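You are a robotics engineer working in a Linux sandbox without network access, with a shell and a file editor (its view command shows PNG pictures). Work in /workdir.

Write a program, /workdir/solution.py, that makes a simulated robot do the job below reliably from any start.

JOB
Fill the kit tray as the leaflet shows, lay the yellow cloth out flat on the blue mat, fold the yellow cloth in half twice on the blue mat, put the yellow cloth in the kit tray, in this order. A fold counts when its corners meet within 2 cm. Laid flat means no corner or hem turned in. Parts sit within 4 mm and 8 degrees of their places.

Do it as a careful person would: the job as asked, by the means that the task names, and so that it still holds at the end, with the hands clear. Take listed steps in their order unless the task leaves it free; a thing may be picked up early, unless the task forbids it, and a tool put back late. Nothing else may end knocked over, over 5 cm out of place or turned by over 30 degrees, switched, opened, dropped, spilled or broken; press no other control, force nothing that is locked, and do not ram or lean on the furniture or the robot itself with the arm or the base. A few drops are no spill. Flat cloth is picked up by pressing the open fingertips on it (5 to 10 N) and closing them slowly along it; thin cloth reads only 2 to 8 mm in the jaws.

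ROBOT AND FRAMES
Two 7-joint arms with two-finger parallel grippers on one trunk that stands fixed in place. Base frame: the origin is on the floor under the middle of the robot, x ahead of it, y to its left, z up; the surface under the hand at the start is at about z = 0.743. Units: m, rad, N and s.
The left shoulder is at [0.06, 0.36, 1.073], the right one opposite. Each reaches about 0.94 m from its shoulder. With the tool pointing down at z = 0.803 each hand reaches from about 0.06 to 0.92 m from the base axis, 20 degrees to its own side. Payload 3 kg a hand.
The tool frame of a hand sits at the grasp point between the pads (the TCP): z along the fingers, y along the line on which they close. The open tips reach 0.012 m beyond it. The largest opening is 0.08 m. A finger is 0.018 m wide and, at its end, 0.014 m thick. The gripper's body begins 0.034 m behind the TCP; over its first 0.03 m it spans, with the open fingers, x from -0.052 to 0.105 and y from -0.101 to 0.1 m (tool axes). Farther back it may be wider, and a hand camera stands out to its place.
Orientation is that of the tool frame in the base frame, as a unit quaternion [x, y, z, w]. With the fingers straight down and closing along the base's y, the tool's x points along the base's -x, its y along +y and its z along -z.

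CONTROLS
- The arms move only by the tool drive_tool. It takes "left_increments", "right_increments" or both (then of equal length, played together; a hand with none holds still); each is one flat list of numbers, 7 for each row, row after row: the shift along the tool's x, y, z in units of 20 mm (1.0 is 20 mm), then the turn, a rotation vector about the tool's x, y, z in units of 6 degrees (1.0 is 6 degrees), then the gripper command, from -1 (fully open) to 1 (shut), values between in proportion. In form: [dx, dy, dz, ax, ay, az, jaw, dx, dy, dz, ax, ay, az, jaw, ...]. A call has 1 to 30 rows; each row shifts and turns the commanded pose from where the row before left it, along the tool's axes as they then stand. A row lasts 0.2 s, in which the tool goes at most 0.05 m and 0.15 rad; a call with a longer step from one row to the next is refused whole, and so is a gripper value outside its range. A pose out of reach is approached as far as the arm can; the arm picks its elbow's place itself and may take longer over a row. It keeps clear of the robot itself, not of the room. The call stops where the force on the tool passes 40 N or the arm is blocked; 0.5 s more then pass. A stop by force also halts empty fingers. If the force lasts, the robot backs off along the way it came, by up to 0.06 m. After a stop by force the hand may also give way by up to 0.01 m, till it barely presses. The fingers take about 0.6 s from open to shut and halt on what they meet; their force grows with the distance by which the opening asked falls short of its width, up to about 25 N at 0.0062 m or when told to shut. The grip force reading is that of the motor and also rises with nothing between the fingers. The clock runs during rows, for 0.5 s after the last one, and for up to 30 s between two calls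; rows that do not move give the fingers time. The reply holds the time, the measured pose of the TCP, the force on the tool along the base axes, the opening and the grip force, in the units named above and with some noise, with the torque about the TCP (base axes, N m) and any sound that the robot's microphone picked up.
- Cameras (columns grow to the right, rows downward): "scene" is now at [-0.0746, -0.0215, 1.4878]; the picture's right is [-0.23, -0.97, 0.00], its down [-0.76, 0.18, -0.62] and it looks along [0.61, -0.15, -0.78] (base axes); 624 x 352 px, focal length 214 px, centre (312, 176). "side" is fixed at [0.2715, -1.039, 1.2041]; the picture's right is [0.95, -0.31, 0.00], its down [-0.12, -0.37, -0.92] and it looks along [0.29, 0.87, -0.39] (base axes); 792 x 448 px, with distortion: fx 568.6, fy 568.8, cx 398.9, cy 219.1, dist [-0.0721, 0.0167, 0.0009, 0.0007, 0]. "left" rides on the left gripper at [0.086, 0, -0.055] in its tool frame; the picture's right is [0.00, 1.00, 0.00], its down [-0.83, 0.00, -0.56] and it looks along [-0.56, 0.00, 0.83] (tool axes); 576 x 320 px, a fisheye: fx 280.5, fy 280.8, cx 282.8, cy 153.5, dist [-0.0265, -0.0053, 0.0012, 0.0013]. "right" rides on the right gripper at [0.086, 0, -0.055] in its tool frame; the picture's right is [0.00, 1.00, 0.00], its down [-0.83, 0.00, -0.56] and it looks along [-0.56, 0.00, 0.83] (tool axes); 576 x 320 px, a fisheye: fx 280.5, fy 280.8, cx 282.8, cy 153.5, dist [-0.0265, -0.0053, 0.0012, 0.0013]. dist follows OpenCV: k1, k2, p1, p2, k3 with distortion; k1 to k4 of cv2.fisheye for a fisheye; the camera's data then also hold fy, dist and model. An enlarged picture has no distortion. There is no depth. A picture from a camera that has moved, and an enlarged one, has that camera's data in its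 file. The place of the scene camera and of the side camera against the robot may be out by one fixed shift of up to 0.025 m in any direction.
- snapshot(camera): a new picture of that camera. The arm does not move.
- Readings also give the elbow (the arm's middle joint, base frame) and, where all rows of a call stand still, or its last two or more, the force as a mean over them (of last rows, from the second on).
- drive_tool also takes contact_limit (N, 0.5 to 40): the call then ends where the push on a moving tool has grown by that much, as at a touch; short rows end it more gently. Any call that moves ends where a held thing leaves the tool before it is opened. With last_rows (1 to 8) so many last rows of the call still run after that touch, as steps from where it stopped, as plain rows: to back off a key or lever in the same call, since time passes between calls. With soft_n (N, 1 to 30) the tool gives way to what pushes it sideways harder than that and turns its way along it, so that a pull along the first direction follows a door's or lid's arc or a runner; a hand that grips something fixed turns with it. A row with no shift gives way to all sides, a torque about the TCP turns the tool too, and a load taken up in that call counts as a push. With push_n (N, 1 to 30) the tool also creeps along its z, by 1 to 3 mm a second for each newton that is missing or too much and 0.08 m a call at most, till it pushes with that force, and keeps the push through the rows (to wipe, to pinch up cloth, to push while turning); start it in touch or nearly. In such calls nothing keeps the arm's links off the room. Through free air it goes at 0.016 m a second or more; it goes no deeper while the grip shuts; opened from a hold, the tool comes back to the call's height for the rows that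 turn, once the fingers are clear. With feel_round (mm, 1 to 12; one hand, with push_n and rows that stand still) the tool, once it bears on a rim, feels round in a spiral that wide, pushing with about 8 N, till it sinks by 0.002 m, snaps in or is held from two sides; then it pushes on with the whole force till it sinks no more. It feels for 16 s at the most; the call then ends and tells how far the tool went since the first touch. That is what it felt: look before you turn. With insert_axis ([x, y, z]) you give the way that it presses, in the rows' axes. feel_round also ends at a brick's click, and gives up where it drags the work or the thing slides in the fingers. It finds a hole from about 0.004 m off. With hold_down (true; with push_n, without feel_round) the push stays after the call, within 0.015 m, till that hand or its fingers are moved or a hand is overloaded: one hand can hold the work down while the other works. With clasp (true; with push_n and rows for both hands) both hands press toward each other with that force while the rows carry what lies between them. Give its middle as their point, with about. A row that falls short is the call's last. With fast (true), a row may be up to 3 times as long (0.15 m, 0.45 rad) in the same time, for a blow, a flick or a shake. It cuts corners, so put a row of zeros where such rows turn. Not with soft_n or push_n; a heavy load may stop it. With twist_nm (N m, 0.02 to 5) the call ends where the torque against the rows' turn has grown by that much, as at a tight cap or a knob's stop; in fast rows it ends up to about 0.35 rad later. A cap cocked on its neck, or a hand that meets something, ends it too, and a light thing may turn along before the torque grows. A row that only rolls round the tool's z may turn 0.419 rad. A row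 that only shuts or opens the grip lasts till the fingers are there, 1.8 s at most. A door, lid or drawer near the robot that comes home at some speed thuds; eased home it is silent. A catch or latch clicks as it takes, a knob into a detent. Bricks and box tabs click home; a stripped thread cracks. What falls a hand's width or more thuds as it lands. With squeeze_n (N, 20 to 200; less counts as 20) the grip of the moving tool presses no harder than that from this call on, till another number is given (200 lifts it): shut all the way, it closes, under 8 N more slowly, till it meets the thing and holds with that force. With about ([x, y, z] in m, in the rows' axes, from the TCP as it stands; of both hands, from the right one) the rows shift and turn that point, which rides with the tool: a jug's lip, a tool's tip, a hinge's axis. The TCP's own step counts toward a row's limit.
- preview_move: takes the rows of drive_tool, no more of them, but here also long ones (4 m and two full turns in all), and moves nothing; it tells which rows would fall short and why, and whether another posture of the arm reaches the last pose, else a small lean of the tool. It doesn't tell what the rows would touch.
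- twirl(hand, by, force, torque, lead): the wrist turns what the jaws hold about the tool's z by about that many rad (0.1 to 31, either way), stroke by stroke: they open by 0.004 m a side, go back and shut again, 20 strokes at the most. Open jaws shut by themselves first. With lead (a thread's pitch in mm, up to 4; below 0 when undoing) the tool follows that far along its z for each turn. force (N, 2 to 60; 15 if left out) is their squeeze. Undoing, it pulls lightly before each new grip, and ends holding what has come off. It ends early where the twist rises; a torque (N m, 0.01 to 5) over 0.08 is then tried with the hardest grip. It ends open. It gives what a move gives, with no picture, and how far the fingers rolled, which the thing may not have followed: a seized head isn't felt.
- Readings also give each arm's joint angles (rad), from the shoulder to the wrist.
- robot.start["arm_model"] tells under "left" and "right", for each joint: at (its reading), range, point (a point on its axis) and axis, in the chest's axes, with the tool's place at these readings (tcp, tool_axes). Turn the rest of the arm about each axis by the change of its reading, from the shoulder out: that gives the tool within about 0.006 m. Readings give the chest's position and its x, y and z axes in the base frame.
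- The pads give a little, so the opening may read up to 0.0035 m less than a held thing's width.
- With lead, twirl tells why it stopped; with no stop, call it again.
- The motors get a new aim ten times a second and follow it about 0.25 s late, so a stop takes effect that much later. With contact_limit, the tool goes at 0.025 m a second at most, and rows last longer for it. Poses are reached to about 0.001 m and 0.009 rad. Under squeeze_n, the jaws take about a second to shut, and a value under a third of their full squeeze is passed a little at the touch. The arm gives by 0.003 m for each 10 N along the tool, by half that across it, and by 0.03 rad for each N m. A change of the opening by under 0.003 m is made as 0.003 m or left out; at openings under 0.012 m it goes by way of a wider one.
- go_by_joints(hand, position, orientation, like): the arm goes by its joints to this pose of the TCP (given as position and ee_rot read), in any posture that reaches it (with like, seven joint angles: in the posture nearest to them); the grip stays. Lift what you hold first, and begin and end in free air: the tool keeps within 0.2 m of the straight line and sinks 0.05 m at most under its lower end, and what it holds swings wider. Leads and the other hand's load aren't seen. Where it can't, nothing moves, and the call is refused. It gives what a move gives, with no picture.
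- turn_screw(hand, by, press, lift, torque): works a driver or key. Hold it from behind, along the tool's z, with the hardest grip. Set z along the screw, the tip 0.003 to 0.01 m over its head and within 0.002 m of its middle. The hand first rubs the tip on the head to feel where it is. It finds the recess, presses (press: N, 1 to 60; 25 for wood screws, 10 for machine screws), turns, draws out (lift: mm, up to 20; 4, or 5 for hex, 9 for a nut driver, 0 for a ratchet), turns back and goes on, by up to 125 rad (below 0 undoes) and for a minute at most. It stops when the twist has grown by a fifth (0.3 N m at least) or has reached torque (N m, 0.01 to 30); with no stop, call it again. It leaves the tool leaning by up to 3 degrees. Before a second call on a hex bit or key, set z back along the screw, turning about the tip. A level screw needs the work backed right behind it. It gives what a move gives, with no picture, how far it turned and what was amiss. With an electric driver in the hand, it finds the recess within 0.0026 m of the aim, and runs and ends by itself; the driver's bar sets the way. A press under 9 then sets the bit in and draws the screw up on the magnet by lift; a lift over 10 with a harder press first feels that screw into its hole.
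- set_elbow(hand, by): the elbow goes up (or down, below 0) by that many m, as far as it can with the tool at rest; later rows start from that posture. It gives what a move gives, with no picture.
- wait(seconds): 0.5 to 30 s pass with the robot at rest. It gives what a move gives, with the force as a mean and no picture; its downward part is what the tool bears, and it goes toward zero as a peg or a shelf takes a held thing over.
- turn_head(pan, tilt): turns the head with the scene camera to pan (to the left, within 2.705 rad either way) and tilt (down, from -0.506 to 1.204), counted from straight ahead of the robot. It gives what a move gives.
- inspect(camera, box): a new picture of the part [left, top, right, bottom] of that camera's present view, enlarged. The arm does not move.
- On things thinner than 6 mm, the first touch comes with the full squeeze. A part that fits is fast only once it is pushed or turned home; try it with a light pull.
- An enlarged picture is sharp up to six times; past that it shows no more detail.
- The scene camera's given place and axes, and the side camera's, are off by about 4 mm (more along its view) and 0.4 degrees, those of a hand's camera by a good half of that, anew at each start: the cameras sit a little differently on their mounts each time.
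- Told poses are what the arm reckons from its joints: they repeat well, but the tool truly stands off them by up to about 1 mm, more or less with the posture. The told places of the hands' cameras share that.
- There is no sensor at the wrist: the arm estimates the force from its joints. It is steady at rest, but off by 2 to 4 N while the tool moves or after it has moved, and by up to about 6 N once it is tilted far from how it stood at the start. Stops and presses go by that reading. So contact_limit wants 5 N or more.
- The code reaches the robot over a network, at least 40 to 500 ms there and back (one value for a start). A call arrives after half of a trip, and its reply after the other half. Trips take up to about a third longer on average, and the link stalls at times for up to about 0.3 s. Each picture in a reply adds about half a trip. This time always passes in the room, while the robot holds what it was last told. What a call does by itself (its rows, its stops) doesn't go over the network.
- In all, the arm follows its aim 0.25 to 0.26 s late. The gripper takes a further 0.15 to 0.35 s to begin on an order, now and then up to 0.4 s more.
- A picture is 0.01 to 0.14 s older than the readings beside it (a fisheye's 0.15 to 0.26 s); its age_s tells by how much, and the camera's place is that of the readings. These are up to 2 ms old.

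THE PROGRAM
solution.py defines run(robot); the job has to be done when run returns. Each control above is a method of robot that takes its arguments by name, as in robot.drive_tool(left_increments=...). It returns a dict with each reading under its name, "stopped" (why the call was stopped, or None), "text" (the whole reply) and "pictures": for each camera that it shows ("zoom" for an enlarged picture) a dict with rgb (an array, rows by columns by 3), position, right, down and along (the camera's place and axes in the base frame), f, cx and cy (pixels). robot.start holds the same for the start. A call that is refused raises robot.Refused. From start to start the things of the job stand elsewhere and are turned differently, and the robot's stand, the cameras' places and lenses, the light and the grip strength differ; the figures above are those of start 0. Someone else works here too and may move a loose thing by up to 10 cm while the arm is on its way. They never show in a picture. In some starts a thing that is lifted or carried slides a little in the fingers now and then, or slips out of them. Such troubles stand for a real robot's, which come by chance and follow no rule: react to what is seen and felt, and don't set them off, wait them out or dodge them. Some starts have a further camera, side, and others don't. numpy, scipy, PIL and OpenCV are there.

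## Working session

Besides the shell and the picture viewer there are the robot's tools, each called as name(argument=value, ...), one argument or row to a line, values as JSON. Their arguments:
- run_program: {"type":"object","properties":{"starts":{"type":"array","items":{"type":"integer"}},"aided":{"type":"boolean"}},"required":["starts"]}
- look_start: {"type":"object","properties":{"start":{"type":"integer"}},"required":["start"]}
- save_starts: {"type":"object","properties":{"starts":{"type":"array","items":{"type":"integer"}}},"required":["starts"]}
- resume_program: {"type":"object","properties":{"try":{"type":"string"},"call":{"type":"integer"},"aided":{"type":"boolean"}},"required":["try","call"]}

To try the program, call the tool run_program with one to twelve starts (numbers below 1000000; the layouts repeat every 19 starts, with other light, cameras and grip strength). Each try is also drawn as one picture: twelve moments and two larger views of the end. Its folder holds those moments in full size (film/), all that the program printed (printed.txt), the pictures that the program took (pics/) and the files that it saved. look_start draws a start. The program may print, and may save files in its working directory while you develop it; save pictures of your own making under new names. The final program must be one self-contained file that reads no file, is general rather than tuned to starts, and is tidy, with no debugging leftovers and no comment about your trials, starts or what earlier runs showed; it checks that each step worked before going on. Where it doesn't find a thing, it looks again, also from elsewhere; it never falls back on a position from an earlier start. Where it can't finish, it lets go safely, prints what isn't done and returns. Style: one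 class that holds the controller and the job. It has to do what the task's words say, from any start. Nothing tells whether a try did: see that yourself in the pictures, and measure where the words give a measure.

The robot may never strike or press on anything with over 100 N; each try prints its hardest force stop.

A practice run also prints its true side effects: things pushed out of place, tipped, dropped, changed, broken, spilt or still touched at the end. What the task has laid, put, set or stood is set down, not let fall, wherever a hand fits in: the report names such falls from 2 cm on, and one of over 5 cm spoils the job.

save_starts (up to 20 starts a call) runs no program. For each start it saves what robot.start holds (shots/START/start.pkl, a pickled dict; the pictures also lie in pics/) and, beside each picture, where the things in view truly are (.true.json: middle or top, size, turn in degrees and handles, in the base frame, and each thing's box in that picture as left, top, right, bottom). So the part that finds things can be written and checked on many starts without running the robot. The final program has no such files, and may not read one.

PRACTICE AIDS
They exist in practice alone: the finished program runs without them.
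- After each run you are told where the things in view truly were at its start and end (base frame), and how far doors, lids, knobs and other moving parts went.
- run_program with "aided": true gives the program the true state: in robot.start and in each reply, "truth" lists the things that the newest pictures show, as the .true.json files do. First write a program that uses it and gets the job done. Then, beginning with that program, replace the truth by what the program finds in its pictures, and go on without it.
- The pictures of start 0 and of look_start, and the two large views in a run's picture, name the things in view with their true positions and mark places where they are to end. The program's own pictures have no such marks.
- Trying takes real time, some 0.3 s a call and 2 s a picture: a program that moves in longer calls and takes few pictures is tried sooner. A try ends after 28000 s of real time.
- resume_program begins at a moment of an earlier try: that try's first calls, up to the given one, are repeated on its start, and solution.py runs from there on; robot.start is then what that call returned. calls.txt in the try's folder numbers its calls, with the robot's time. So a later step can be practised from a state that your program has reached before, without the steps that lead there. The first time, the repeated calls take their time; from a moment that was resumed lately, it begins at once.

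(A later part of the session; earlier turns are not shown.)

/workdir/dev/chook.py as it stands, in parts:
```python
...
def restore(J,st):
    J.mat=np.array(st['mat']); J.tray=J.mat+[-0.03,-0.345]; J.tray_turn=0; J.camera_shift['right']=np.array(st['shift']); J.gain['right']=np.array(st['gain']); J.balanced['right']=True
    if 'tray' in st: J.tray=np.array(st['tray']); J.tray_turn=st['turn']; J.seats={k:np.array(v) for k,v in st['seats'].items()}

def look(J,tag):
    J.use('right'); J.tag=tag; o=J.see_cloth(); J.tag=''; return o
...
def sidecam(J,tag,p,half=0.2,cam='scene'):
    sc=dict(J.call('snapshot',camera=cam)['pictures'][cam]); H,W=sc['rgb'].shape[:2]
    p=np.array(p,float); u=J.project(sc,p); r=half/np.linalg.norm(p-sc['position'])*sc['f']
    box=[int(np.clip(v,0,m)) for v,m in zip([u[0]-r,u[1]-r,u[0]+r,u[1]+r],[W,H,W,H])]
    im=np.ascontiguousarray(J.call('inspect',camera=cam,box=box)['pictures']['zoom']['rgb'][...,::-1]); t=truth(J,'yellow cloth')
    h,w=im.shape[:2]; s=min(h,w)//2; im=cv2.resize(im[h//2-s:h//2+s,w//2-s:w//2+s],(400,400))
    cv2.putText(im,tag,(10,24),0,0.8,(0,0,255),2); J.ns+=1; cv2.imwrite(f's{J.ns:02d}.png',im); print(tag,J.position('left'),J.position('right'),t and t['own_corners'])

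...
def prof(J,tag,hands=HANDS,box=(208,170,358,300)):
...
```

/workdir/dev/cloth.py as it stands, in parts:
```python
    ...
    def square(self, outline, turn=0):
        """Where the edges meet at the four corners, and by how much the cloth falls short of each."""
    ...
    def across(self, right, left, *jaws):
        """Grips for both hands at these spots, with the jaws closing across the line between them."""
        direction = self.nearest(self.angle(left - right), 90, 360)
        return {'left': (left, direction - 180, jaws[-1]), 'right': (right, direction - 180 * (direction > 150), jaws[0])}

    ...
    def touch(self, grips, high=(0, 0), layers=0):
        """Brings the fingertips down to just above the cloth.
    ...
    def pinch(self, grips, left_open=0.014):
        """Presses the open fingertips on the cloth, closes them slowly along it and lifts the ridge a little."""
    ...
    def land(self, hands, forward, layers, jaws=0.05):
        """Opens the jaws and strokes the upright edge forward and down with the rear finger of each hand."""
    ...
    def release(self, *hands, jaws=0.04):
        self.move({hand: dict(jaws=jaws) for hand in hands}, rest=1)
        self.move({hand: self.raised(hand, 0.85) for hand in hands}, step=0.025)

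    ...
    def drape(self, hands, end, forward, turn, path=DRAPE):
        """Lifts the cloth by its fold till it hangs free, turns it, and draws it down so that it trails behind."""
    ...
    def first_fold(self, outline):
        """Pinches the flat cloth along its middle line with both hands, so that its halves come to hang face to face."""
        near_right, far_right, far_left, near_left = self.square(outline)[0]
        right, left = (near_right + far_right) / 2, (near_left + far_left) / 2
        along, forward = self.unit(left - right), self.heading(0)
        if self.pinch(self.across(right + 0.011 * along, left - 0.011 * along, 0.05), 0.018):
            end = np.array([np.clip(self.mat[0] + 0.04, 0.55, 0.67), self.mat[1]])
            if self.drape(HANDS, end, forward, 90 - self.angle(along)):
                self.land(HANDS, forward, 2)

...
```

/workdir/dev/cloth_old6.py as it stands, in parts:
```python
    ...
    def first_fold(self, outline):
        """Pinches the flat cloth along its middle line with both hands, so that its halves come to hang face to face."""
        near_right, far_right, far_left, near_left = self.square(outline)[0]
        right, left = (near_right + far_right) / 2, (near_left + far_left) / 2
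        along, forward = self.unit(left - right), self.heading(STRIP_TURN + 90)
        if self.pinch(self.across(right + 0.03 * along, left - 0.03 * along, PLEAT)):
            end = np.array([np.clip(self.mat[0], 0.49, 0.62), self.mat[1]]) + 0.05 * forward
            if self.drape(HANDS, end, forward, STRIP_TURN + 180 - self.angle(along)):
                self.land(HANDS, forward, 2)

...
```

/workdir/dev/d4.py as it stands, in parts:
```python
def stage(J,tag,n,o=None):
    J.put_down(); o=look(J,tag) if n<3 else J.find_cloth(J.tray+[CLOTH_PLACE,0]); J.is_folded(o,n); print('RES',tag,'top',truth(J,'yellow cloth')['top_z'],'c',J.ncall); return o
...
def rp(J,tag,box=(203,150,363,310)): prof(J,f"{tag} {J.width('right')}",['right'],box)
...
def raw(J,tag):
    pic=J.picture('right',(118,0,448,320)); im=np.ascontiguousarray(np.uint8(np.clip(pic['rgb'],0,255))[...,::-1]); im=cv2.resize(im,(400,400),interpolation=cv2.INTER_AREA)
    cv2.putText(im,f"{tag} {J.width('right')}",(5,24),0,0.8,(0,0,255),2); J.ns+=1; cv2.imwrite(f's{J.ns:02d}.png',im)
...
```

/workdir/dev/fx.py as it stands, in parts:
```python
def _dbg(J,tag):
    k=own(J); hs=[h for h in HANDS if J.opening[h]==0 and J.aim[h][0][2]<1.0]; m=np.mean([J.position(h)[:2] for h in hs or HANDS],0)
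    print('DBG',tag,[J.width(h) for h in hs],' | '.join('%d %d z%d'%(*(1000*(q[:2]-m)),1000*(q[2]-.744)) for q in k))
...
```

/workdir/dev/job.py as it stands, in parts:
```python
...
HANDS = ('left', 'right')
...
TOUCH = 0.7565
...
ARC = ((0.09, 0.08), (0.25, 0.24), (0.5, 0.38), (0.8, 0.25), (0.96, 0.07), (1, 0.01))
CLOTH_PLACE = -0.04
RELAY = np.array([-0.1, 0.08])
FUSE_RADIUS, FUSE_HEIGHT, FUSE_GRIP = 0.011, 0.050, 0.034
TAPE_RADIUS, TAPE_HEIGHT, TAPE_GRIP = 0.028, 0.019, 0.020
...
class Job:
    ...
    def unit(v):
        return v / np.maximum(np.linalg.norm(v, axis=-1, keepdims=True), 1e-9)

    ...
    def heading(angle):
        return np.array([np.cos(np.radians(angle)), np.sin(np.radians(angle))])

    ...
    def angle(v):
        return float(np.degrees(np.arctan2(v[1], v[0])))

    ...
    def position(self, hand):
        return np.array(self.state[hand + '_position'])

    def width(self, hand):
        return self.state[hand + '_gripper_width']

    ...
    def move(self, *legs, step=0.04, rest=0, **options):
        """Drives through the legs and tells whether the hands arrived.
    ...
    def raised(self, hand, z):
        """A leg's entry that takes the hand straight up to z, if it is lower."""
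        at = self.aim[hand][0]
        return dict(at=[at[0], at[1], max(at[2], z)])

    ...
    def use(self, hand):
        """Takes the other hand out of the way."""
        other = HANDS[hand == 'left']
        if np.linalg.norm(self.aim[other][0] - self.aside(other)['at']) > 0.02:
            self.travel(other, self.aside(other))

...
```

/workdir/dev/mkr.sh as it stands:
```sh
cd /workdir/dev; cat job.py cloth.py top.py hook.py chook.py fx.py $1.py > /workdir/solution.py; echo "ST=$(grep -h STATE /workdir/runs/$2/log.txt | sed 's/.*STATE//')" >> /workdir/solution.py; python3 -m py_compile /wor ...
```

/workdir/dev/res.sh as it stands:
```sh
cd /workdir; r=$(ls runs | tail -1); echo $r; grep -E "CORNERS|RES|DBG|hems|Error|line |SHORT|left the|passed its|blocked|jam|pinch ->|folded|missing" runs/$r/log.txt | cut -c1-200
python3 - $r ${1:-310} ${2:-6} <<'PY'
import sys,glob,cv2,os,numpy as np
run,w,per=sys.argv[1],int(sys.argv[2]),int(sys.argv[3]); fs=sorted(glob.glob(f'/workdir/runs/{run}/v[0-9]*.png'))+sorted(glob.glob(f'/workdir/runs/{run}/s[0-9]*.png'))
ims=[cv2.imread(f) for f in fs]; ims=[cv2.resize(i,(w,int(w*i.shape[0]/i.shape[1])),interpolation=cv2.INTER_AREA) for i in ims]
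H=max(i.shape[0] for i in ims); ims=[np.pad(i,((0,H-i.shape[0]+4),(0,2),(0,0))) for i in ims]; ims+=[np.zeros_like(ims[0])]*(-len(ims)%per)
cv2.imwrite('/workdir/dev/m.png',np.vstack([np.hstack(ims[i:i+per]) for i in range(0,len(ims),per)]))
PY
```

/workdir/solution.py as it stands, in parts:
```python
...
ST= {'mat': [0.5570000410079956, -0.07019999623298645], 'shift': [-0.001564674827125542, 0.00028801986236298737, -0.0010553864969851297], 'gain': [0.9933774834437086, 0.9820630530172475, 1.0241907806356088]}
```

resume_program(
  try="108_start51",
  call=143,
  aided=true,
)

```text
start 51: the program ran to its end; ended at 373 s after 23 calls; force stops 0; side effects: none; picture: runs/110_start51/film.png
truly, at the start (base frame, m): green service fuse middle [0.515, 0.286, 0.765], turned -145.0 degrees; red service fuse middle [0.492, 0.34, 0.765], turned 35.0 degrees; blue service fuse middle [0.385, 0.276, 0.765], turned 121.0 degrees; yellow service fuse middle [0.453, 0.168, 0.765], turned 53.0 degrees; purple tape roll middle [0.441, 0.429, 0.749], turned -129.0 degrees; yellow cloth middle [0.649, 0.293, 0.757], its own corners [[0.666, 0.39, 0.741], [0.646, 0.3, 0.741], [0.603, 0.157, 0.741], [0.578, 0.321, 0.742]], 26% lying open; blue mat top [0.56, -0.07, 0.743], turned -90.0 degrees; kit tray top [0.49, -0.415, 0.744], turned -90.0 degrees
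truly, at the end (base frame, m): green service fuse middle [0.558, 0.608, 0.765], turned 135.0 degrees; red service fuse middle [0.502, 0.61, 0.765], turned -20.0 degrees; blue service fuse middle [0.439, 0.609, 0.765], turned 46.0 degrees; yellow service fuse middle [0.381, 0.609, 0.765], turned -16.0 degrees; purple tape roll middle [0.627, 0.608, 0.749], turned 131.0 degrees; yellow cloth middle [0.528, 0.017, 0.749], its own corners [[0.476, 0.1, 0.759], [0.473, 0.097, 0.745], [0.476, 0.097, 0.744], [0.478, 0.079, 0.76]], 24% lying open; blue mat top [0.56, -0.07, 0.743], turned -90.0 degrees; kit tray top [0.49, -0.415, 0.744], turned -90.0 degrees
```

```bash
cd /workdir; sh dev/res.sh 400 4
```

```text
110_start51
 pinch -> True [0.0045]
 DBG bit [0.0045] -13 0 z1 | -13 249 z11 | -14 253 z0 | -7 1 z5
 DBG top [0.0025] -13 0 z86 | -12 140 z11 | -13 143 z0 | -8 1 z90
 DBG down [0.0025] -14 0 z8 | -10 39 z10 | -11 42 z0 | -8 0 z13
 folded 2 0.1351 0.1506 0.947 [3. 2. 1. 0.] [146. 132. 145. 131.]
 RES f2 T [21] c 23
 CORNERS 2 0 6 z15 | -2 3 z1 | 0 3 z0 | 2 -14 z16
 RES f2 top 0.771 c 23
```

View /workdir/dev/m.png

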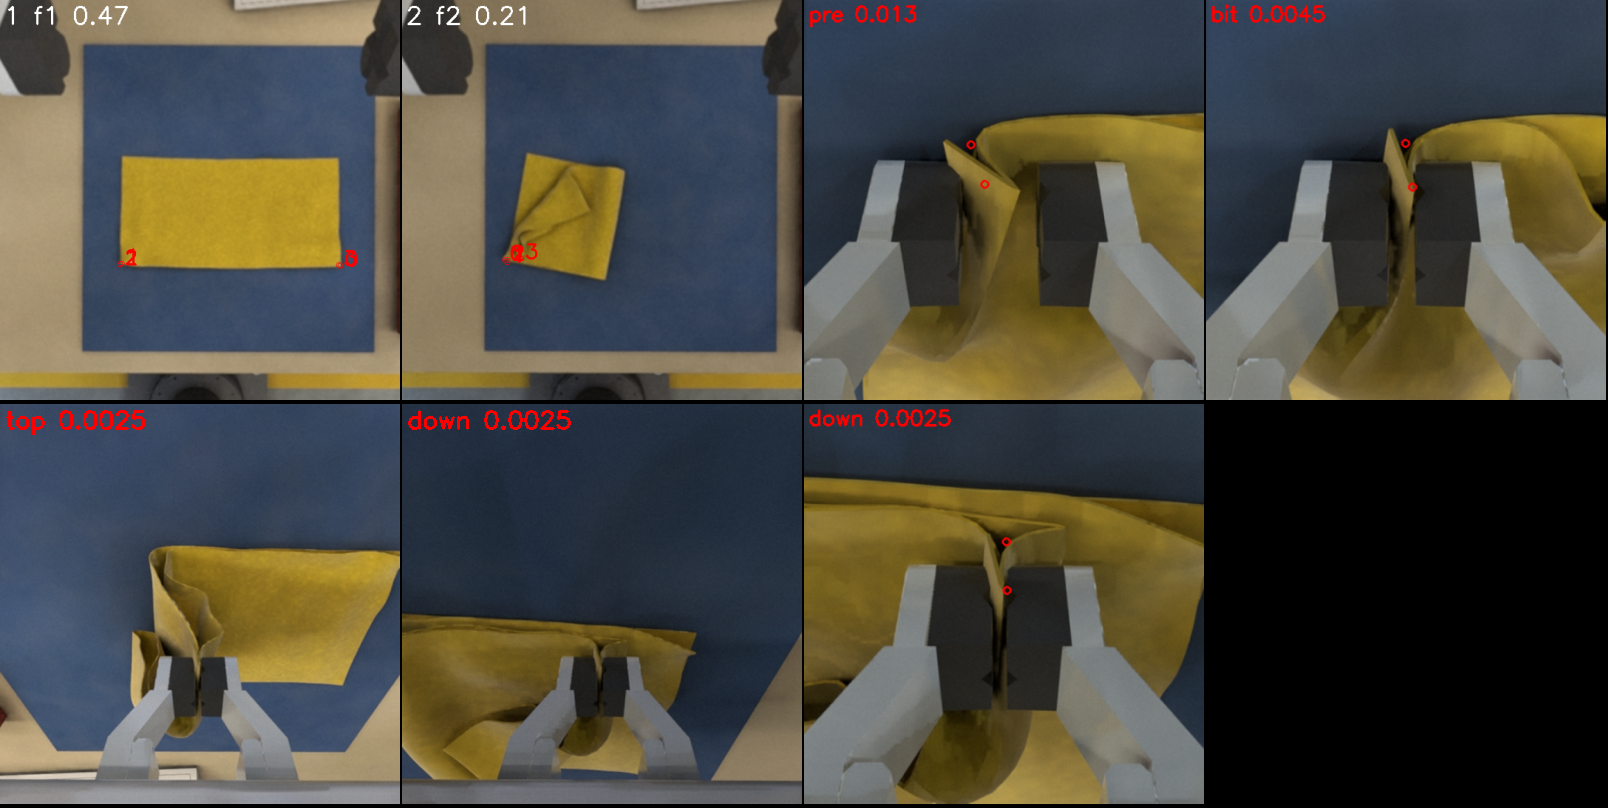

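```bash
cd /workdir/dev; python3 - <<'E'
s=open('cloth.py').read()
s=s.replace('''        along, forward = self.unit(left - right), self.heading(0)
''','''        along, forward = self.unit(left - right), self.heading(STRIP_TURN + 90)
''').replace('''            end = np.array([np.clip(self.mat[0] + 0.04, 0.55, 0.67), self.mat[1]])
            if self.drape(HANDS, end, forward, 90 - self.angle(along)):''','''            end = np.array([np.clip(self.mat[0], 0.49, 0.62), self.mat[1]]) + 0.05 * forward
            if self.drape(HANDS, end, forward, STRIP_TURN + 180 - self.angle(along)):''')
open('cloth.py','w').write(s)
j=open('job.py').read(); j=j.replace("CLOTH_PLACE = -0.04\n","CLOTH_PLACE = -0.04\nSTRIP_TURN = -38\n"); open('job.py','w').write(j)
E
cat >> y.py <<'E'
def bp(J,tag): prof(J,f"{tag} {J.width('left')} {J.width('right')}",box=(183,130,383,300))
def line(J,o,inset=0.011):
    nr,fr,fl,nl=J.square(o,STRIP_TURN)[0]; right,left=(nr+fr)/2,(nl+fl)/2
    along=J.heading(J.angle(fr+fl-nr-nl)+90); m,half=(right+left)/2,np.linalg.norm(left-right)/2-inset
    return m-half*along,m+half*along,along
def hang2(J,o,up=0.004):
    right,left,along=line(J,o); g=J.across(right,left,0.05)
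    if not J.touch(g,layers=1): return
    J.move({**{h:{} for h in g},'rows':5},{**{h:dict(jaws=0.018) for h in g},'rows':5},rest=3,push_n=9); bp(J,'gather'); z={h:J.aim[h][0].copy() for h in g}
    J.move({'left':dict(at=z['left']+[0,0,0.001])},{'left':dict(jaws=0.0)},rest=3); bp(J,'left')
    J.move({'right':dict(at=z['right']+[0,0,up])},step=0.002,rest=3); bp(J,'unload')
    J.move({'right':dict(jaws=0.0)},rest=3); bp(J,'shut')
    J.move({h:J.raised(h,TOUCH+0.03) for h in g},step=0.015); bp(J,'lift'); _dbg(J,'lift')
E
cp y.py d4.py; cat >> d4.py <<'E'
PICS=False
def dev(J):
    restore(J,ST); o=look(J,'flat'); J.first_fold(o); o=stage(J,'f1',1); hang2(J,o)
E
sh mkr.sh d4 104_start51
```

```text
(no output)
```

resume_program(
  try="104_start51",
  call=117,
  aided=true,
)

```text
start 51: the program ran to its end; ended at 367 s after 37 calls; force stops 0; side effects: sk cloth is still touched; picture: runs/111_start51/film.png
truly, at the start (base frame, m): green service fuse middle [0.515, 0.286, 0.765], turned -145.0 degrees; red service fuse middle [0.492, 0.34, 0.765], turned 35.0 degrees; blue service fuse middle [0.385, 0.276, 0.765], turned 121.0 degrees; yellow service fuse middle [0.453, 0.168, 0.765], turned 53.0 degrees; purple tape roll middle [0.441, 0.429, 0.749], turned -129.0 degrees; yellow cloth middle [0.649, 0.293, 0.757], its own corners [[0.666, 0.39, 0.741], [0.646, 0.3, 0.741], [0.603, 0.157, 0.741], [0.578, 0.321, 0.742]], 26% lying open; blue mat top [0.56, -0.07, 0.743], turned -90.0 degrees; kit tray top [0.49, -0.415, 0.744], turned -90.0 degrees
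truly, at the end (base frame, m): green service fuse middle [0.558, 0.608, 0.765], turned 135.0 degrees; red service fuse middle [0.502, 0.61, 0.765], turned -20.0 degrees; blue service fuse middle [0.439, 0.609, 0.765], turned 46.0 degrees; yellow service fuse middle [0.381, 0.609, 0.765], turned -16.0 degrees; purple tape roll middle [0.627, 0.608, 0.749], turned 131.0 degrees; yellow cloth middle [0.552, -0.077, 0.751], its own corners [[0.61, -0.211, 0.745], [0.412, -0.054, 0.754], [0.407, -0.04, 0.744], [0.62, -0.209, 0.744]], 46% lying open; blue mat top [0.56, -0.07, 0.743], turned -90.0 degrees; kit tray top [0.49, -0.415, 0.744], turned -90.0 degrees; kit tray middle [0.53, -0.415, 0.76], turned -90.0 degrees; service kit leaflet middle [0.933, -0.275, 0.873], turned -84.0 degrees
```

```bash
cd /workdir; sh dev/res.sh 400 4
```

```text
111_start51
 pinch -> True [0.002, 0.0022]
 DBG up [0.002, 0.0022] 114 -98 z33 | -127 68 z37 | -110 96 z35 | 127 -73 z36
 DBG down [0.002, 0.0022] 41 -194 z0 | -193 -14 z11 | -191 -5 z0 | 39 -189 z0
 folded 1 0.1496 0.2964 0.976 [ 7.  2.  2. -0.] [296. 148. 291. 148.]
 RES f1 T [4, 6] c 20
 CORNERS 1 116 -93 z0 | -116 88 z11 | -115 94 z0 | 115 -89 z0
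 RES f1 top 0.757 c 20
 DBG lift [0.003, 0.0022] 55 -136 z1 | -142 20 z10 | -147 34 z0 | 65 -134 z0
```

View /workdir/dev/m.png

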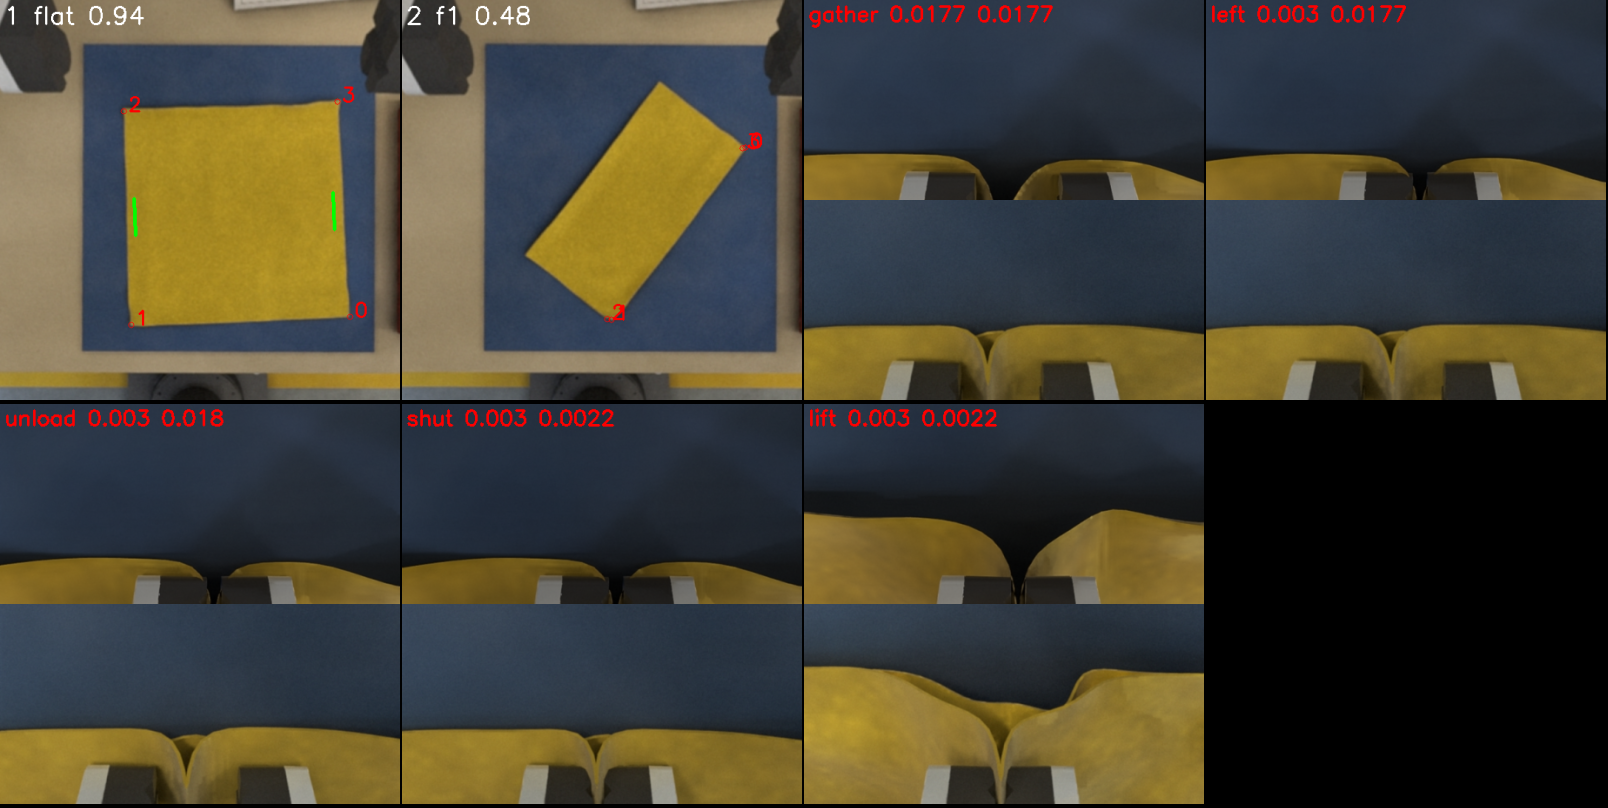

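```bash
cd /workdir/dev; cat >> y.py <<'E'
def hang1(J,o,pitch=30,top=0.215):
    nr,fr,fl,nl=J.square(o)[0]; a=J.angle(fl-fr)-90; m=(fr+fl)/2-0.011*J.heading(a); J.use('right')
    J.pinch({'right':(m,a,0.05)},0.018); R=lambda p,z,**k:{'right':dict(at=[*p,TOUCH+z],**k)}
    u=J.heading(a); v=J.heading(a-90); c=m-0.07*u; see=lambda t:(sidecam(J,t,[*J.position('right')[:2],0.83],0.17,'side'),_dbg(J,t))
    J.move(R(m-0.03*u,0.11,pitch=-pitch/2),step=0.02,rest=1); see('half')
    J.move(R(c,top,pitch=-pitch),step=0.02,rest=2); see('hang'); raw(J,'hang')
    d=J.unit(v+0.5*u); e=c+0.15*d
    J.move(R(e-0.2*d,top),R(e-0.2*d,top-0.03),R(e-0.13*d,top*0.62,pitch=-pitch*0.7),step=0.03,rest=1); see('mid')
    J.move(R(e-0.06*d,0.07,pitch=-pitch/3),R(e-0.02*d,0.025,pitch=0),R(e,0.008),step=0.03,rest=1); see('down')
    J.release('right',jaws=0.02)
E
cp y.py d4.py; cat >> d4.py <<'E'
PICS=False
def dev(J):
    restore(J,ST); o=look(J,'f1'); hang1(J,o); o=stage(J,'f2',2)
E
sh mkr.sh d4 104_start51; ls ../runs/104_start51/pics | head -5
```

```text
000_left.json
000_left.png
000_right.json
000_right.png
000_scene.json
```

```bash
cd /workdir/dev; ls ../runs/104_start51/pics | grep -c side; ls ../runs/104_start51/pics | grep -q side || sed -i "s/0.17,'side')/0.17,'scene')/" d4.py y.py; sh mkr.sh d4 104_start51
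```

```text
2
```

resume_program(
  try="108_start51",
  call=143,
  aided=true,
)

```text
start 51: the program ran to its end; ended at 374 s after 30 calls; force stops 0; side effects: none; picture: runs/112_start51/film.png
truly, at the start (base frame, m): green service fuse middle [0.515, 0.286, 0.765], turned -145.0 degrees; red service fuse middle [0.492, 0.34, 0.765], turned 35.0 degrees; blue service fuse middle [0.385, 0.276, 0.765], turned 121.0 degrees; yellow service fuse middle [0.453, 0.168, 0.765], turned 53.0 degrees; purple tape roll middle [0.441, 0.429, 0.749], turned -129.0 degrees; yellow cloth middle [0.649, 0.293, 0.757], its own corners [[0.666, 0.39, 0.741], [0.646, 0.3, 0.741], [0.603, 0.157, 0.741], [0.578, 0.321, 0.742]], 26% lying open; blue mat top [0.56, -0.07, 0.743], turned -90.0 degrees; kit tray top [0.49, -0.415, 0.744], turned -90.0 degrees
truly, at the end (base frame, m): green service fuse middle [0.558, 0.608, 0.765], turned 135.0 degrees; red service fuse middle [0.502, 0.61, 0.765], turned -20.0 degrees; blue service fuse middle [0.439, 0.609, 0.765], turned 46.0 degrees; yellow service fuse middle [0.381, 0.609, 0.765], turned -16.0 degrees; purple tape roll middle [0.627, 0.608, 0.749], turned 131.0 degrees; yellow cloth middle [0.544, -0.142, 0.757], its own corners [[0.504, -0.082, 0.746], [0.511, -0.056, 0.754], [0.508, -0.084, 0.744], [0.52, -0.092, 0.744]], 20% lying open; blue mat top [0.56, -0.07, 0.743], turned -90.0 degrees; kit tray top [0.49, -0.415, 0.744], turned -90.0 degrees
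```

```bash
cd /workdir; sh dev/res.sh 400 4
```

```text
112_start51
 pinch -> True [0.003]
 DBG half [0.003] -79 -82 z2 | -63 92 z10 | -64 96 z0 | -78 -81 z0
 DBG hang [0.003] -49 -11 z63 | -47 42 z70 | -51 0 z61 | -41 -5 z61
 DBG mid [0.003] -57 0 z-1 | -50 64 z0 | -50 11 z0 | -50 5 z0
 DBG down [0.003] -92 124 z2 | -83 148 z10 | -88 122 z0 | -75 114 z0
 folded 2 0.143 0.1437 0.807 [-3. 20. 17. 12.] [147. 152. 119. 129.]
 RES f2 F [37] c 30
 CORNERS 2 -6 -3 z2 | 0 22 z10 | -2 -5 z0 | 9 -13 z0
 RES f2 top 0.777 c 30
```

View /workdir/dev/m.png

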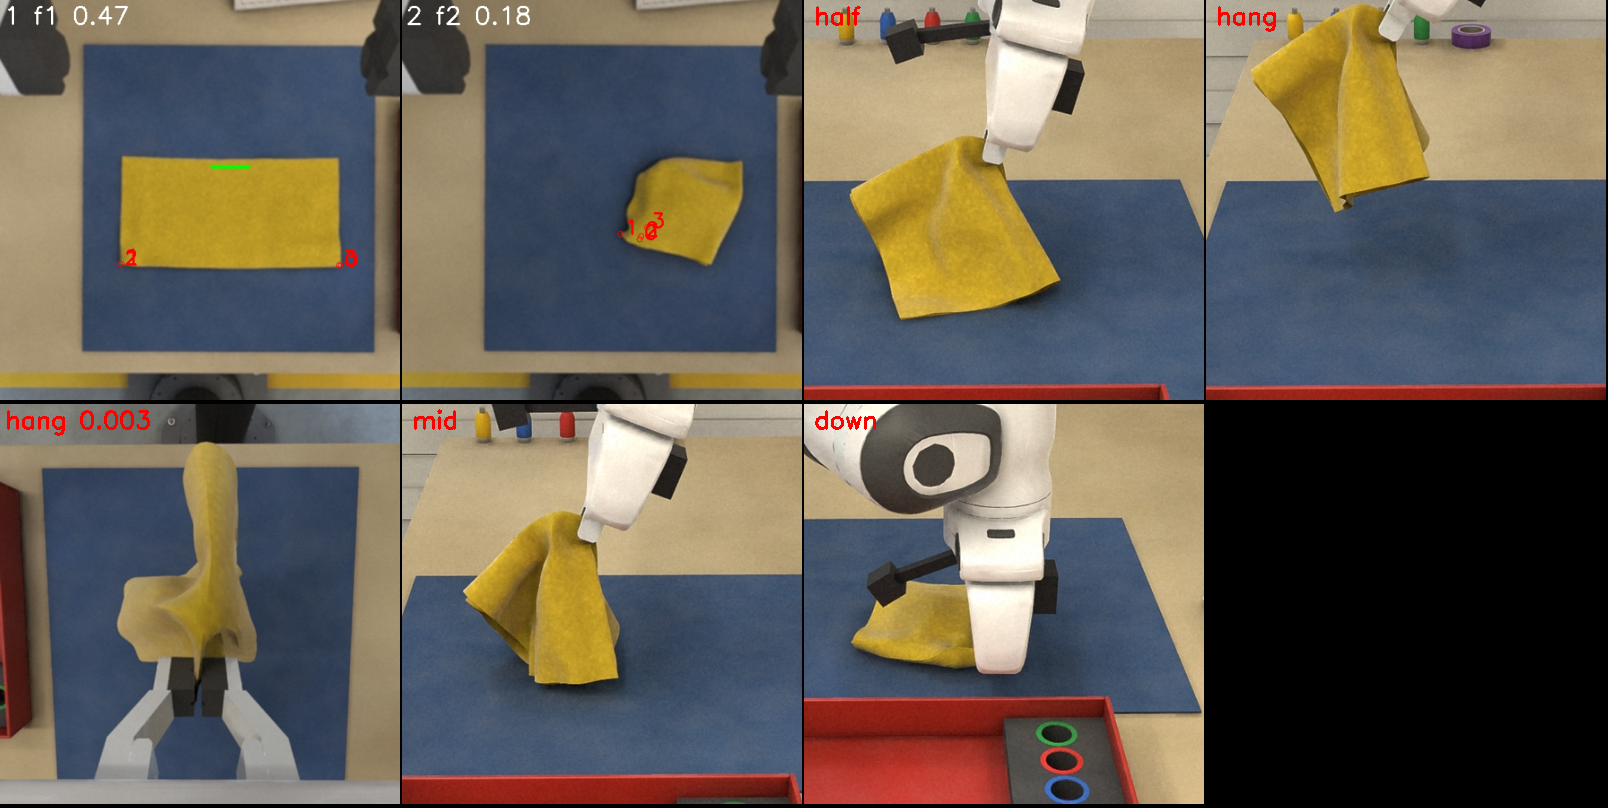

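```bash
cd /workdir/dev; cat >> y.py <<'E'
def tent(J,o,H=0.11,lean=15,drop=0.04,gap=0.11,see=True):
    right,left,along=line(J,o); a=J.angle(along); g=J.across(right,left,0.05)
    P=lambda p,z,**k:dict(at=[*p,TOUCH+z],**k)
    def S(t):
        if see: sidecam(J,t,[*(right+left)/2,0.81],0.15,'side'); rp(J,t,(183,90,383,290))
        _dbg(J,t)
    J.use('left')
    if not J.pinch({'left':g['left']},0.018): return
    top=left-0.03*along; spot=top-gap*along
    J.move({'left':P(top,H,pitch=lean)},step=0.02)
    J.move({'right':P(spot-0.15*along,H+0.06,yaw=a,pitch=lean,roll=0,jaws=0.08)},{'right':P(spot-0.02*along,H-drop+0.06)},step=0.05,rest=1); S('above')
    J.move({'right':P(spot,H-drop)},step=0.015,rest=1); S('in')
    J.move({'right':dict(jaws=0.0),'rows':6},rest=3); S('shut')
    J.move({'left':P(top,H+0.02,pitch=0),'right':P(top-(gap+0.006)*along,H+0.014,pitch=0)},step=0.01,rest=1); S('level')
    end=np.array([np.clip(J.mat[0]+0.03,0.53,0.62),max(J.mat[1],-0.14)])
    if J.drape(HANDS,end,J.heading(STRIP_TURN),STRIP_TURN+90-a): J.land(HANDS,J.heading(STRIP_TURN),4)
E
cp y.py d4.py; cat >> d4.py <<'E'
PICS=False
def dev(J):
    restore(J,ST); o=look(J,'f1'); tent(J,o); o=stage(J,'f2',2)
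E
sh mkr.sh d4 104_start51; grep -E "^13[5-8] " ../runs/111_start51/calls.txt
```

```text
135 337.6 s go_by_joints
136 338.4 s drive_tool
137 338.5 s inspect
138 344.4 s drive_tool
```

resume_program(
  try="111_start51",
  call=137,
  aided=true,
)

```text
start 51: the program ran to its end; ended at 405 s after 42 calls; force stops 0; side effects: none; picture: runs/113_start51/film.png
truly, at the start (base frame, m): green service fuse middle [0.515, 0.286, 0.765], turned -145.0 degrees; red service fuse middle [0.492, 0.34, 0.765], turned 35.0 degrees; blue service fuse middle [0.385, 0.276, 0.765], turned 121.0 degrees; yellow service fuse middle [0.453, 0.168, 0.765], turned 53.0 degrees; purple tape roll middle [0.441, 0.429, 0.749], turned -129.0 degrees; yellow cloth middle [0.649, 0.293, 0.757], its own corners [[0.666, 0.39, 0.741], [0.646, 0.3, 0.741], [0.603, 0.157, 0.741], [0.578, 0.321, 0.742]], 26% lying open; blue mat top [0.56, -0.07, 0.743], turned -90.0 degrees; kit tray top [0.49, -0.415, 0.744], turned -90.0 degrees
truly, at the end (base frame, m): green service fuse middle [0.558, 0.608, 0.765], turned 135.0 degrees; red service fuse middle [0.502, 0.61, 0.765], turned -20.0 degrees; blue service fuse middle [0.439, 0.609, 0.765], turned 46.0 degrees; yellow service fuse middle [0.381, 0.609, 0.765], turned -16.0 degrees; purple tape roll middle [0.627, 0.608, 0.749], turned 131.0 degrees; yellow cloth middle [0.544, -0.047, 0.746], its own corners [[0.453, -0.075, 0.744], [0.451, -0.066, 0.757], [0.446, -0.063, 0.744], [0.447, -0.06, 0.744]], 27% lying open; blue mat top [0.56, -0.07, 0.743], turned -90.0 degrees; kit tray top [0.49, -0.415, 0.744], turned -90.0 degrees
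```

```bash
cd /workdir; sh dev/res.sh 400 4
```

```text
113_start51
 pinch -> True [0.003]
 DBG above [0.003] 14 -113 z0 | -109 -3 z10 | -111 1 z0 | 14 -111 z0
 DBG in [0.003] 14 -113 z0 | -109 -3 z10 | -111 1 z0 | 14 -111 z0
 DBG shut [0.003, 0.0032] 43 -67 z0 | -75 36 z10 | -77 41 z0 | 43 -64 z0
 DBG level [0.003, 0.0032] -18 -76 z7 | -61 -41 z14 | -57 -46 z0 | -33 -62 z0
 DBG up [0.003, 0.0032] -13 -72 z45 | -45 -47 z45 | -28 -60 z34 | -26 -61 z35
 DBG down [0.003, 0.0032] -128 -11 z0 | -135 -3 z12 | -141 -3 z0 | -136 2 z0
 folded 2 0.1503 0.1524 0.955 [8. 1. 3. 4.] [154. 140. 148. 152.]
 RES f2 T [16] c 42
 CORNERS 2 3 -8 z0 | 1 0 z13 | -3 3 z0 | -2 6 z0
 RES f2 top 0.76 c 42
```

View /workdir/dev/m.png

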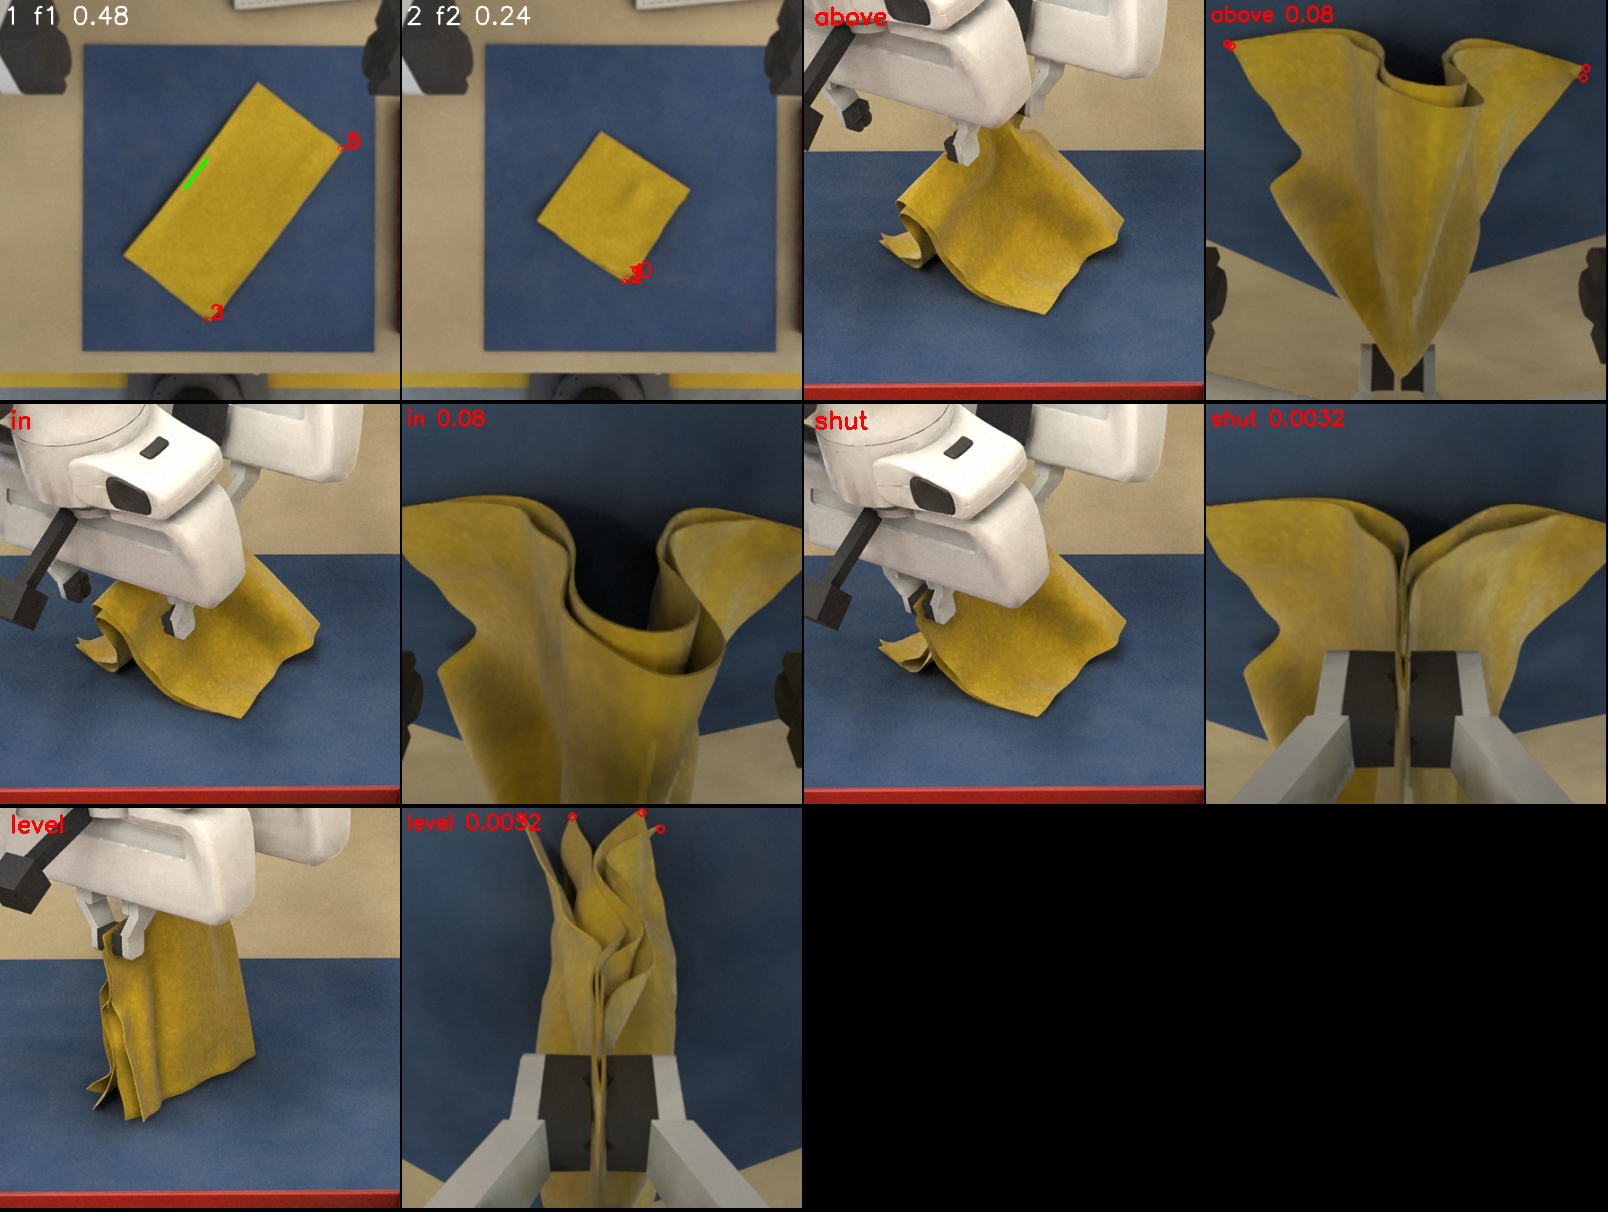

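```bash
cd /workdir/dev; cat >> y.py <<'E'
def tent2(J,o,stages,drop,gap=0.11,rlean=15,go=True):
    right,left,along=line(J,o); a=J.angle(along); g=J.across(right,left,0.05)
    P=lambda p,z,**k:dict(at=[*p,TOUCH+z],**k)
    J.move({'right':P(left-0.22*along,0.17,yaw=a,pitch=rlean,roll=0,jaws=0.08)},step=0.05)
    if not J.pinch({'left':g['left']},0.018): return
    for H,lean,back in stages:
        top=left-back*along; spot=top-gap*along
        J.move({'left':P(top,H,pitch=lean),'right':P(spot-0.05*along,0.09)},step=0.02,rest=2); rp(J,f'{H} {lean}',(183,90,383,290))
        sidecam(J,f'{H} {lean}',[*(right+left)/2,0.79],0.13,'side')
    if not go: return
    J.move({'right':P(spot-0.01*along,0.07)},{'right':P(spot,H-drop)},step=0.015,rest=1); rp(J,'in',(183,90,383,290))
    J.move({'right':dict(jaws=0.0),'rows':6},rest=3); rp(J,'shut',(183,90,383,290))
    J.move({'left':P(top,0.13,pitch=0),'right':P(top-(gap+0.006)*along,0.124,pitch=0)},step=0.015)
    end=np.array([np.clip(J.mat[0]+0.03,0.53,0.62),max(J.mat[1],-0.14)])
    if J.drape(HANDS,end,J.heading(STRIP_TURN),STRIP_TURN+90-a): J.land(HANDS,J.heading(STRIP_TURN),4)
E
cp y.py d4.py; cat >> d4.py <<'E'
PICS=False
def dev(J):
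    restore(J,ST); o=look(J,'f1'); tent2(J,o,[(0.04,0,0.0),(0.05,12,0.005),(0.065,15,0.01),(0.065,25,0.01),(0.08,25,0.015),(0.1,30,0.02)],0.04,go=False)
E
sh mkr.sh d4 104_start51
```

```text
(no output)
```

resume_program(
  try="111_start51",
  call=137,
  aided=true,
)

```text
start 51: the program ran to its end; ended at 369 s after 32 calls; force stops 0; side effects: sk cloth is still touched; picture: runs/114_start51/film.png
truly, at the start (base frame, m): green service fuse middle [0.515, 0.286, 0.765], turned -145.0 degrees; red service fuse middle [0.492, 0.34, 0.765], turned 35.0 degrees; blue service fuse middle [0.385, 0.276, 0.765], turned 121.0 degrees; yellow service fuse middle [0.453, 0.168, 0.765], turned 53.0 degrees; purple tape roll middle [0.441, 0.429, 0.749], turned -129.0 degrees; yellow cloth middle [0.649, 0.293, 0.757], its own corners [[0.666, 0.39, 0.741], [0.646, 0.3, 0.741], [0.603, 0.157, 0.741], [0.578, 0.321, 0.742]], 26% lying open; blue mat top [0.56, -0.07, 0.743], turned -90.0 degrees; kit tray top [0.49, -0.415, 0.744], turned -90.0 degrees
truly, at the end (base frame, m): green service fuse middle [0.558, 0.608, 0.765], turned 135.0 degrees; red service fuse middle [0.502, 0.61, 0.765], turned -20.0 degrees; blue service fuse middle [0.439, 0.609, 0.765], turned 46.0 degrees; yellow service fuse middle [0.381, 0.609, 0.765], turned -16.0 degrees; purple tape roll middle [0.627, 0.608, 0.749], turned 131.0 degrees; yellow cloth middle [0.554, -0.071, 0.792], its own corners [[0.561, -0.148, 0.744], [0.468, -0.056, 0.754], [0.467, -0.051, 0.744], [0.561, -0.145, 0.744]], 21% lying open; blue mat top [0.56, -0.07, 0.743], turned -90.0 degrees; kit tray top [0.49, -0.415, 0.744], turned -90.0 degrees; kit tray middle [0.53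, -0.415, 0.76], turned -90.0 degrees; service kit leaflet middle [0.933, -0.275, 0.873], turned -84.0 degrees
```

```bash
cd /workdir; rm runs/114_start51/v0*.png; sh dev/res.sh 400 4
```

```text
114_start51
 pinch -> True [0.0027]
```

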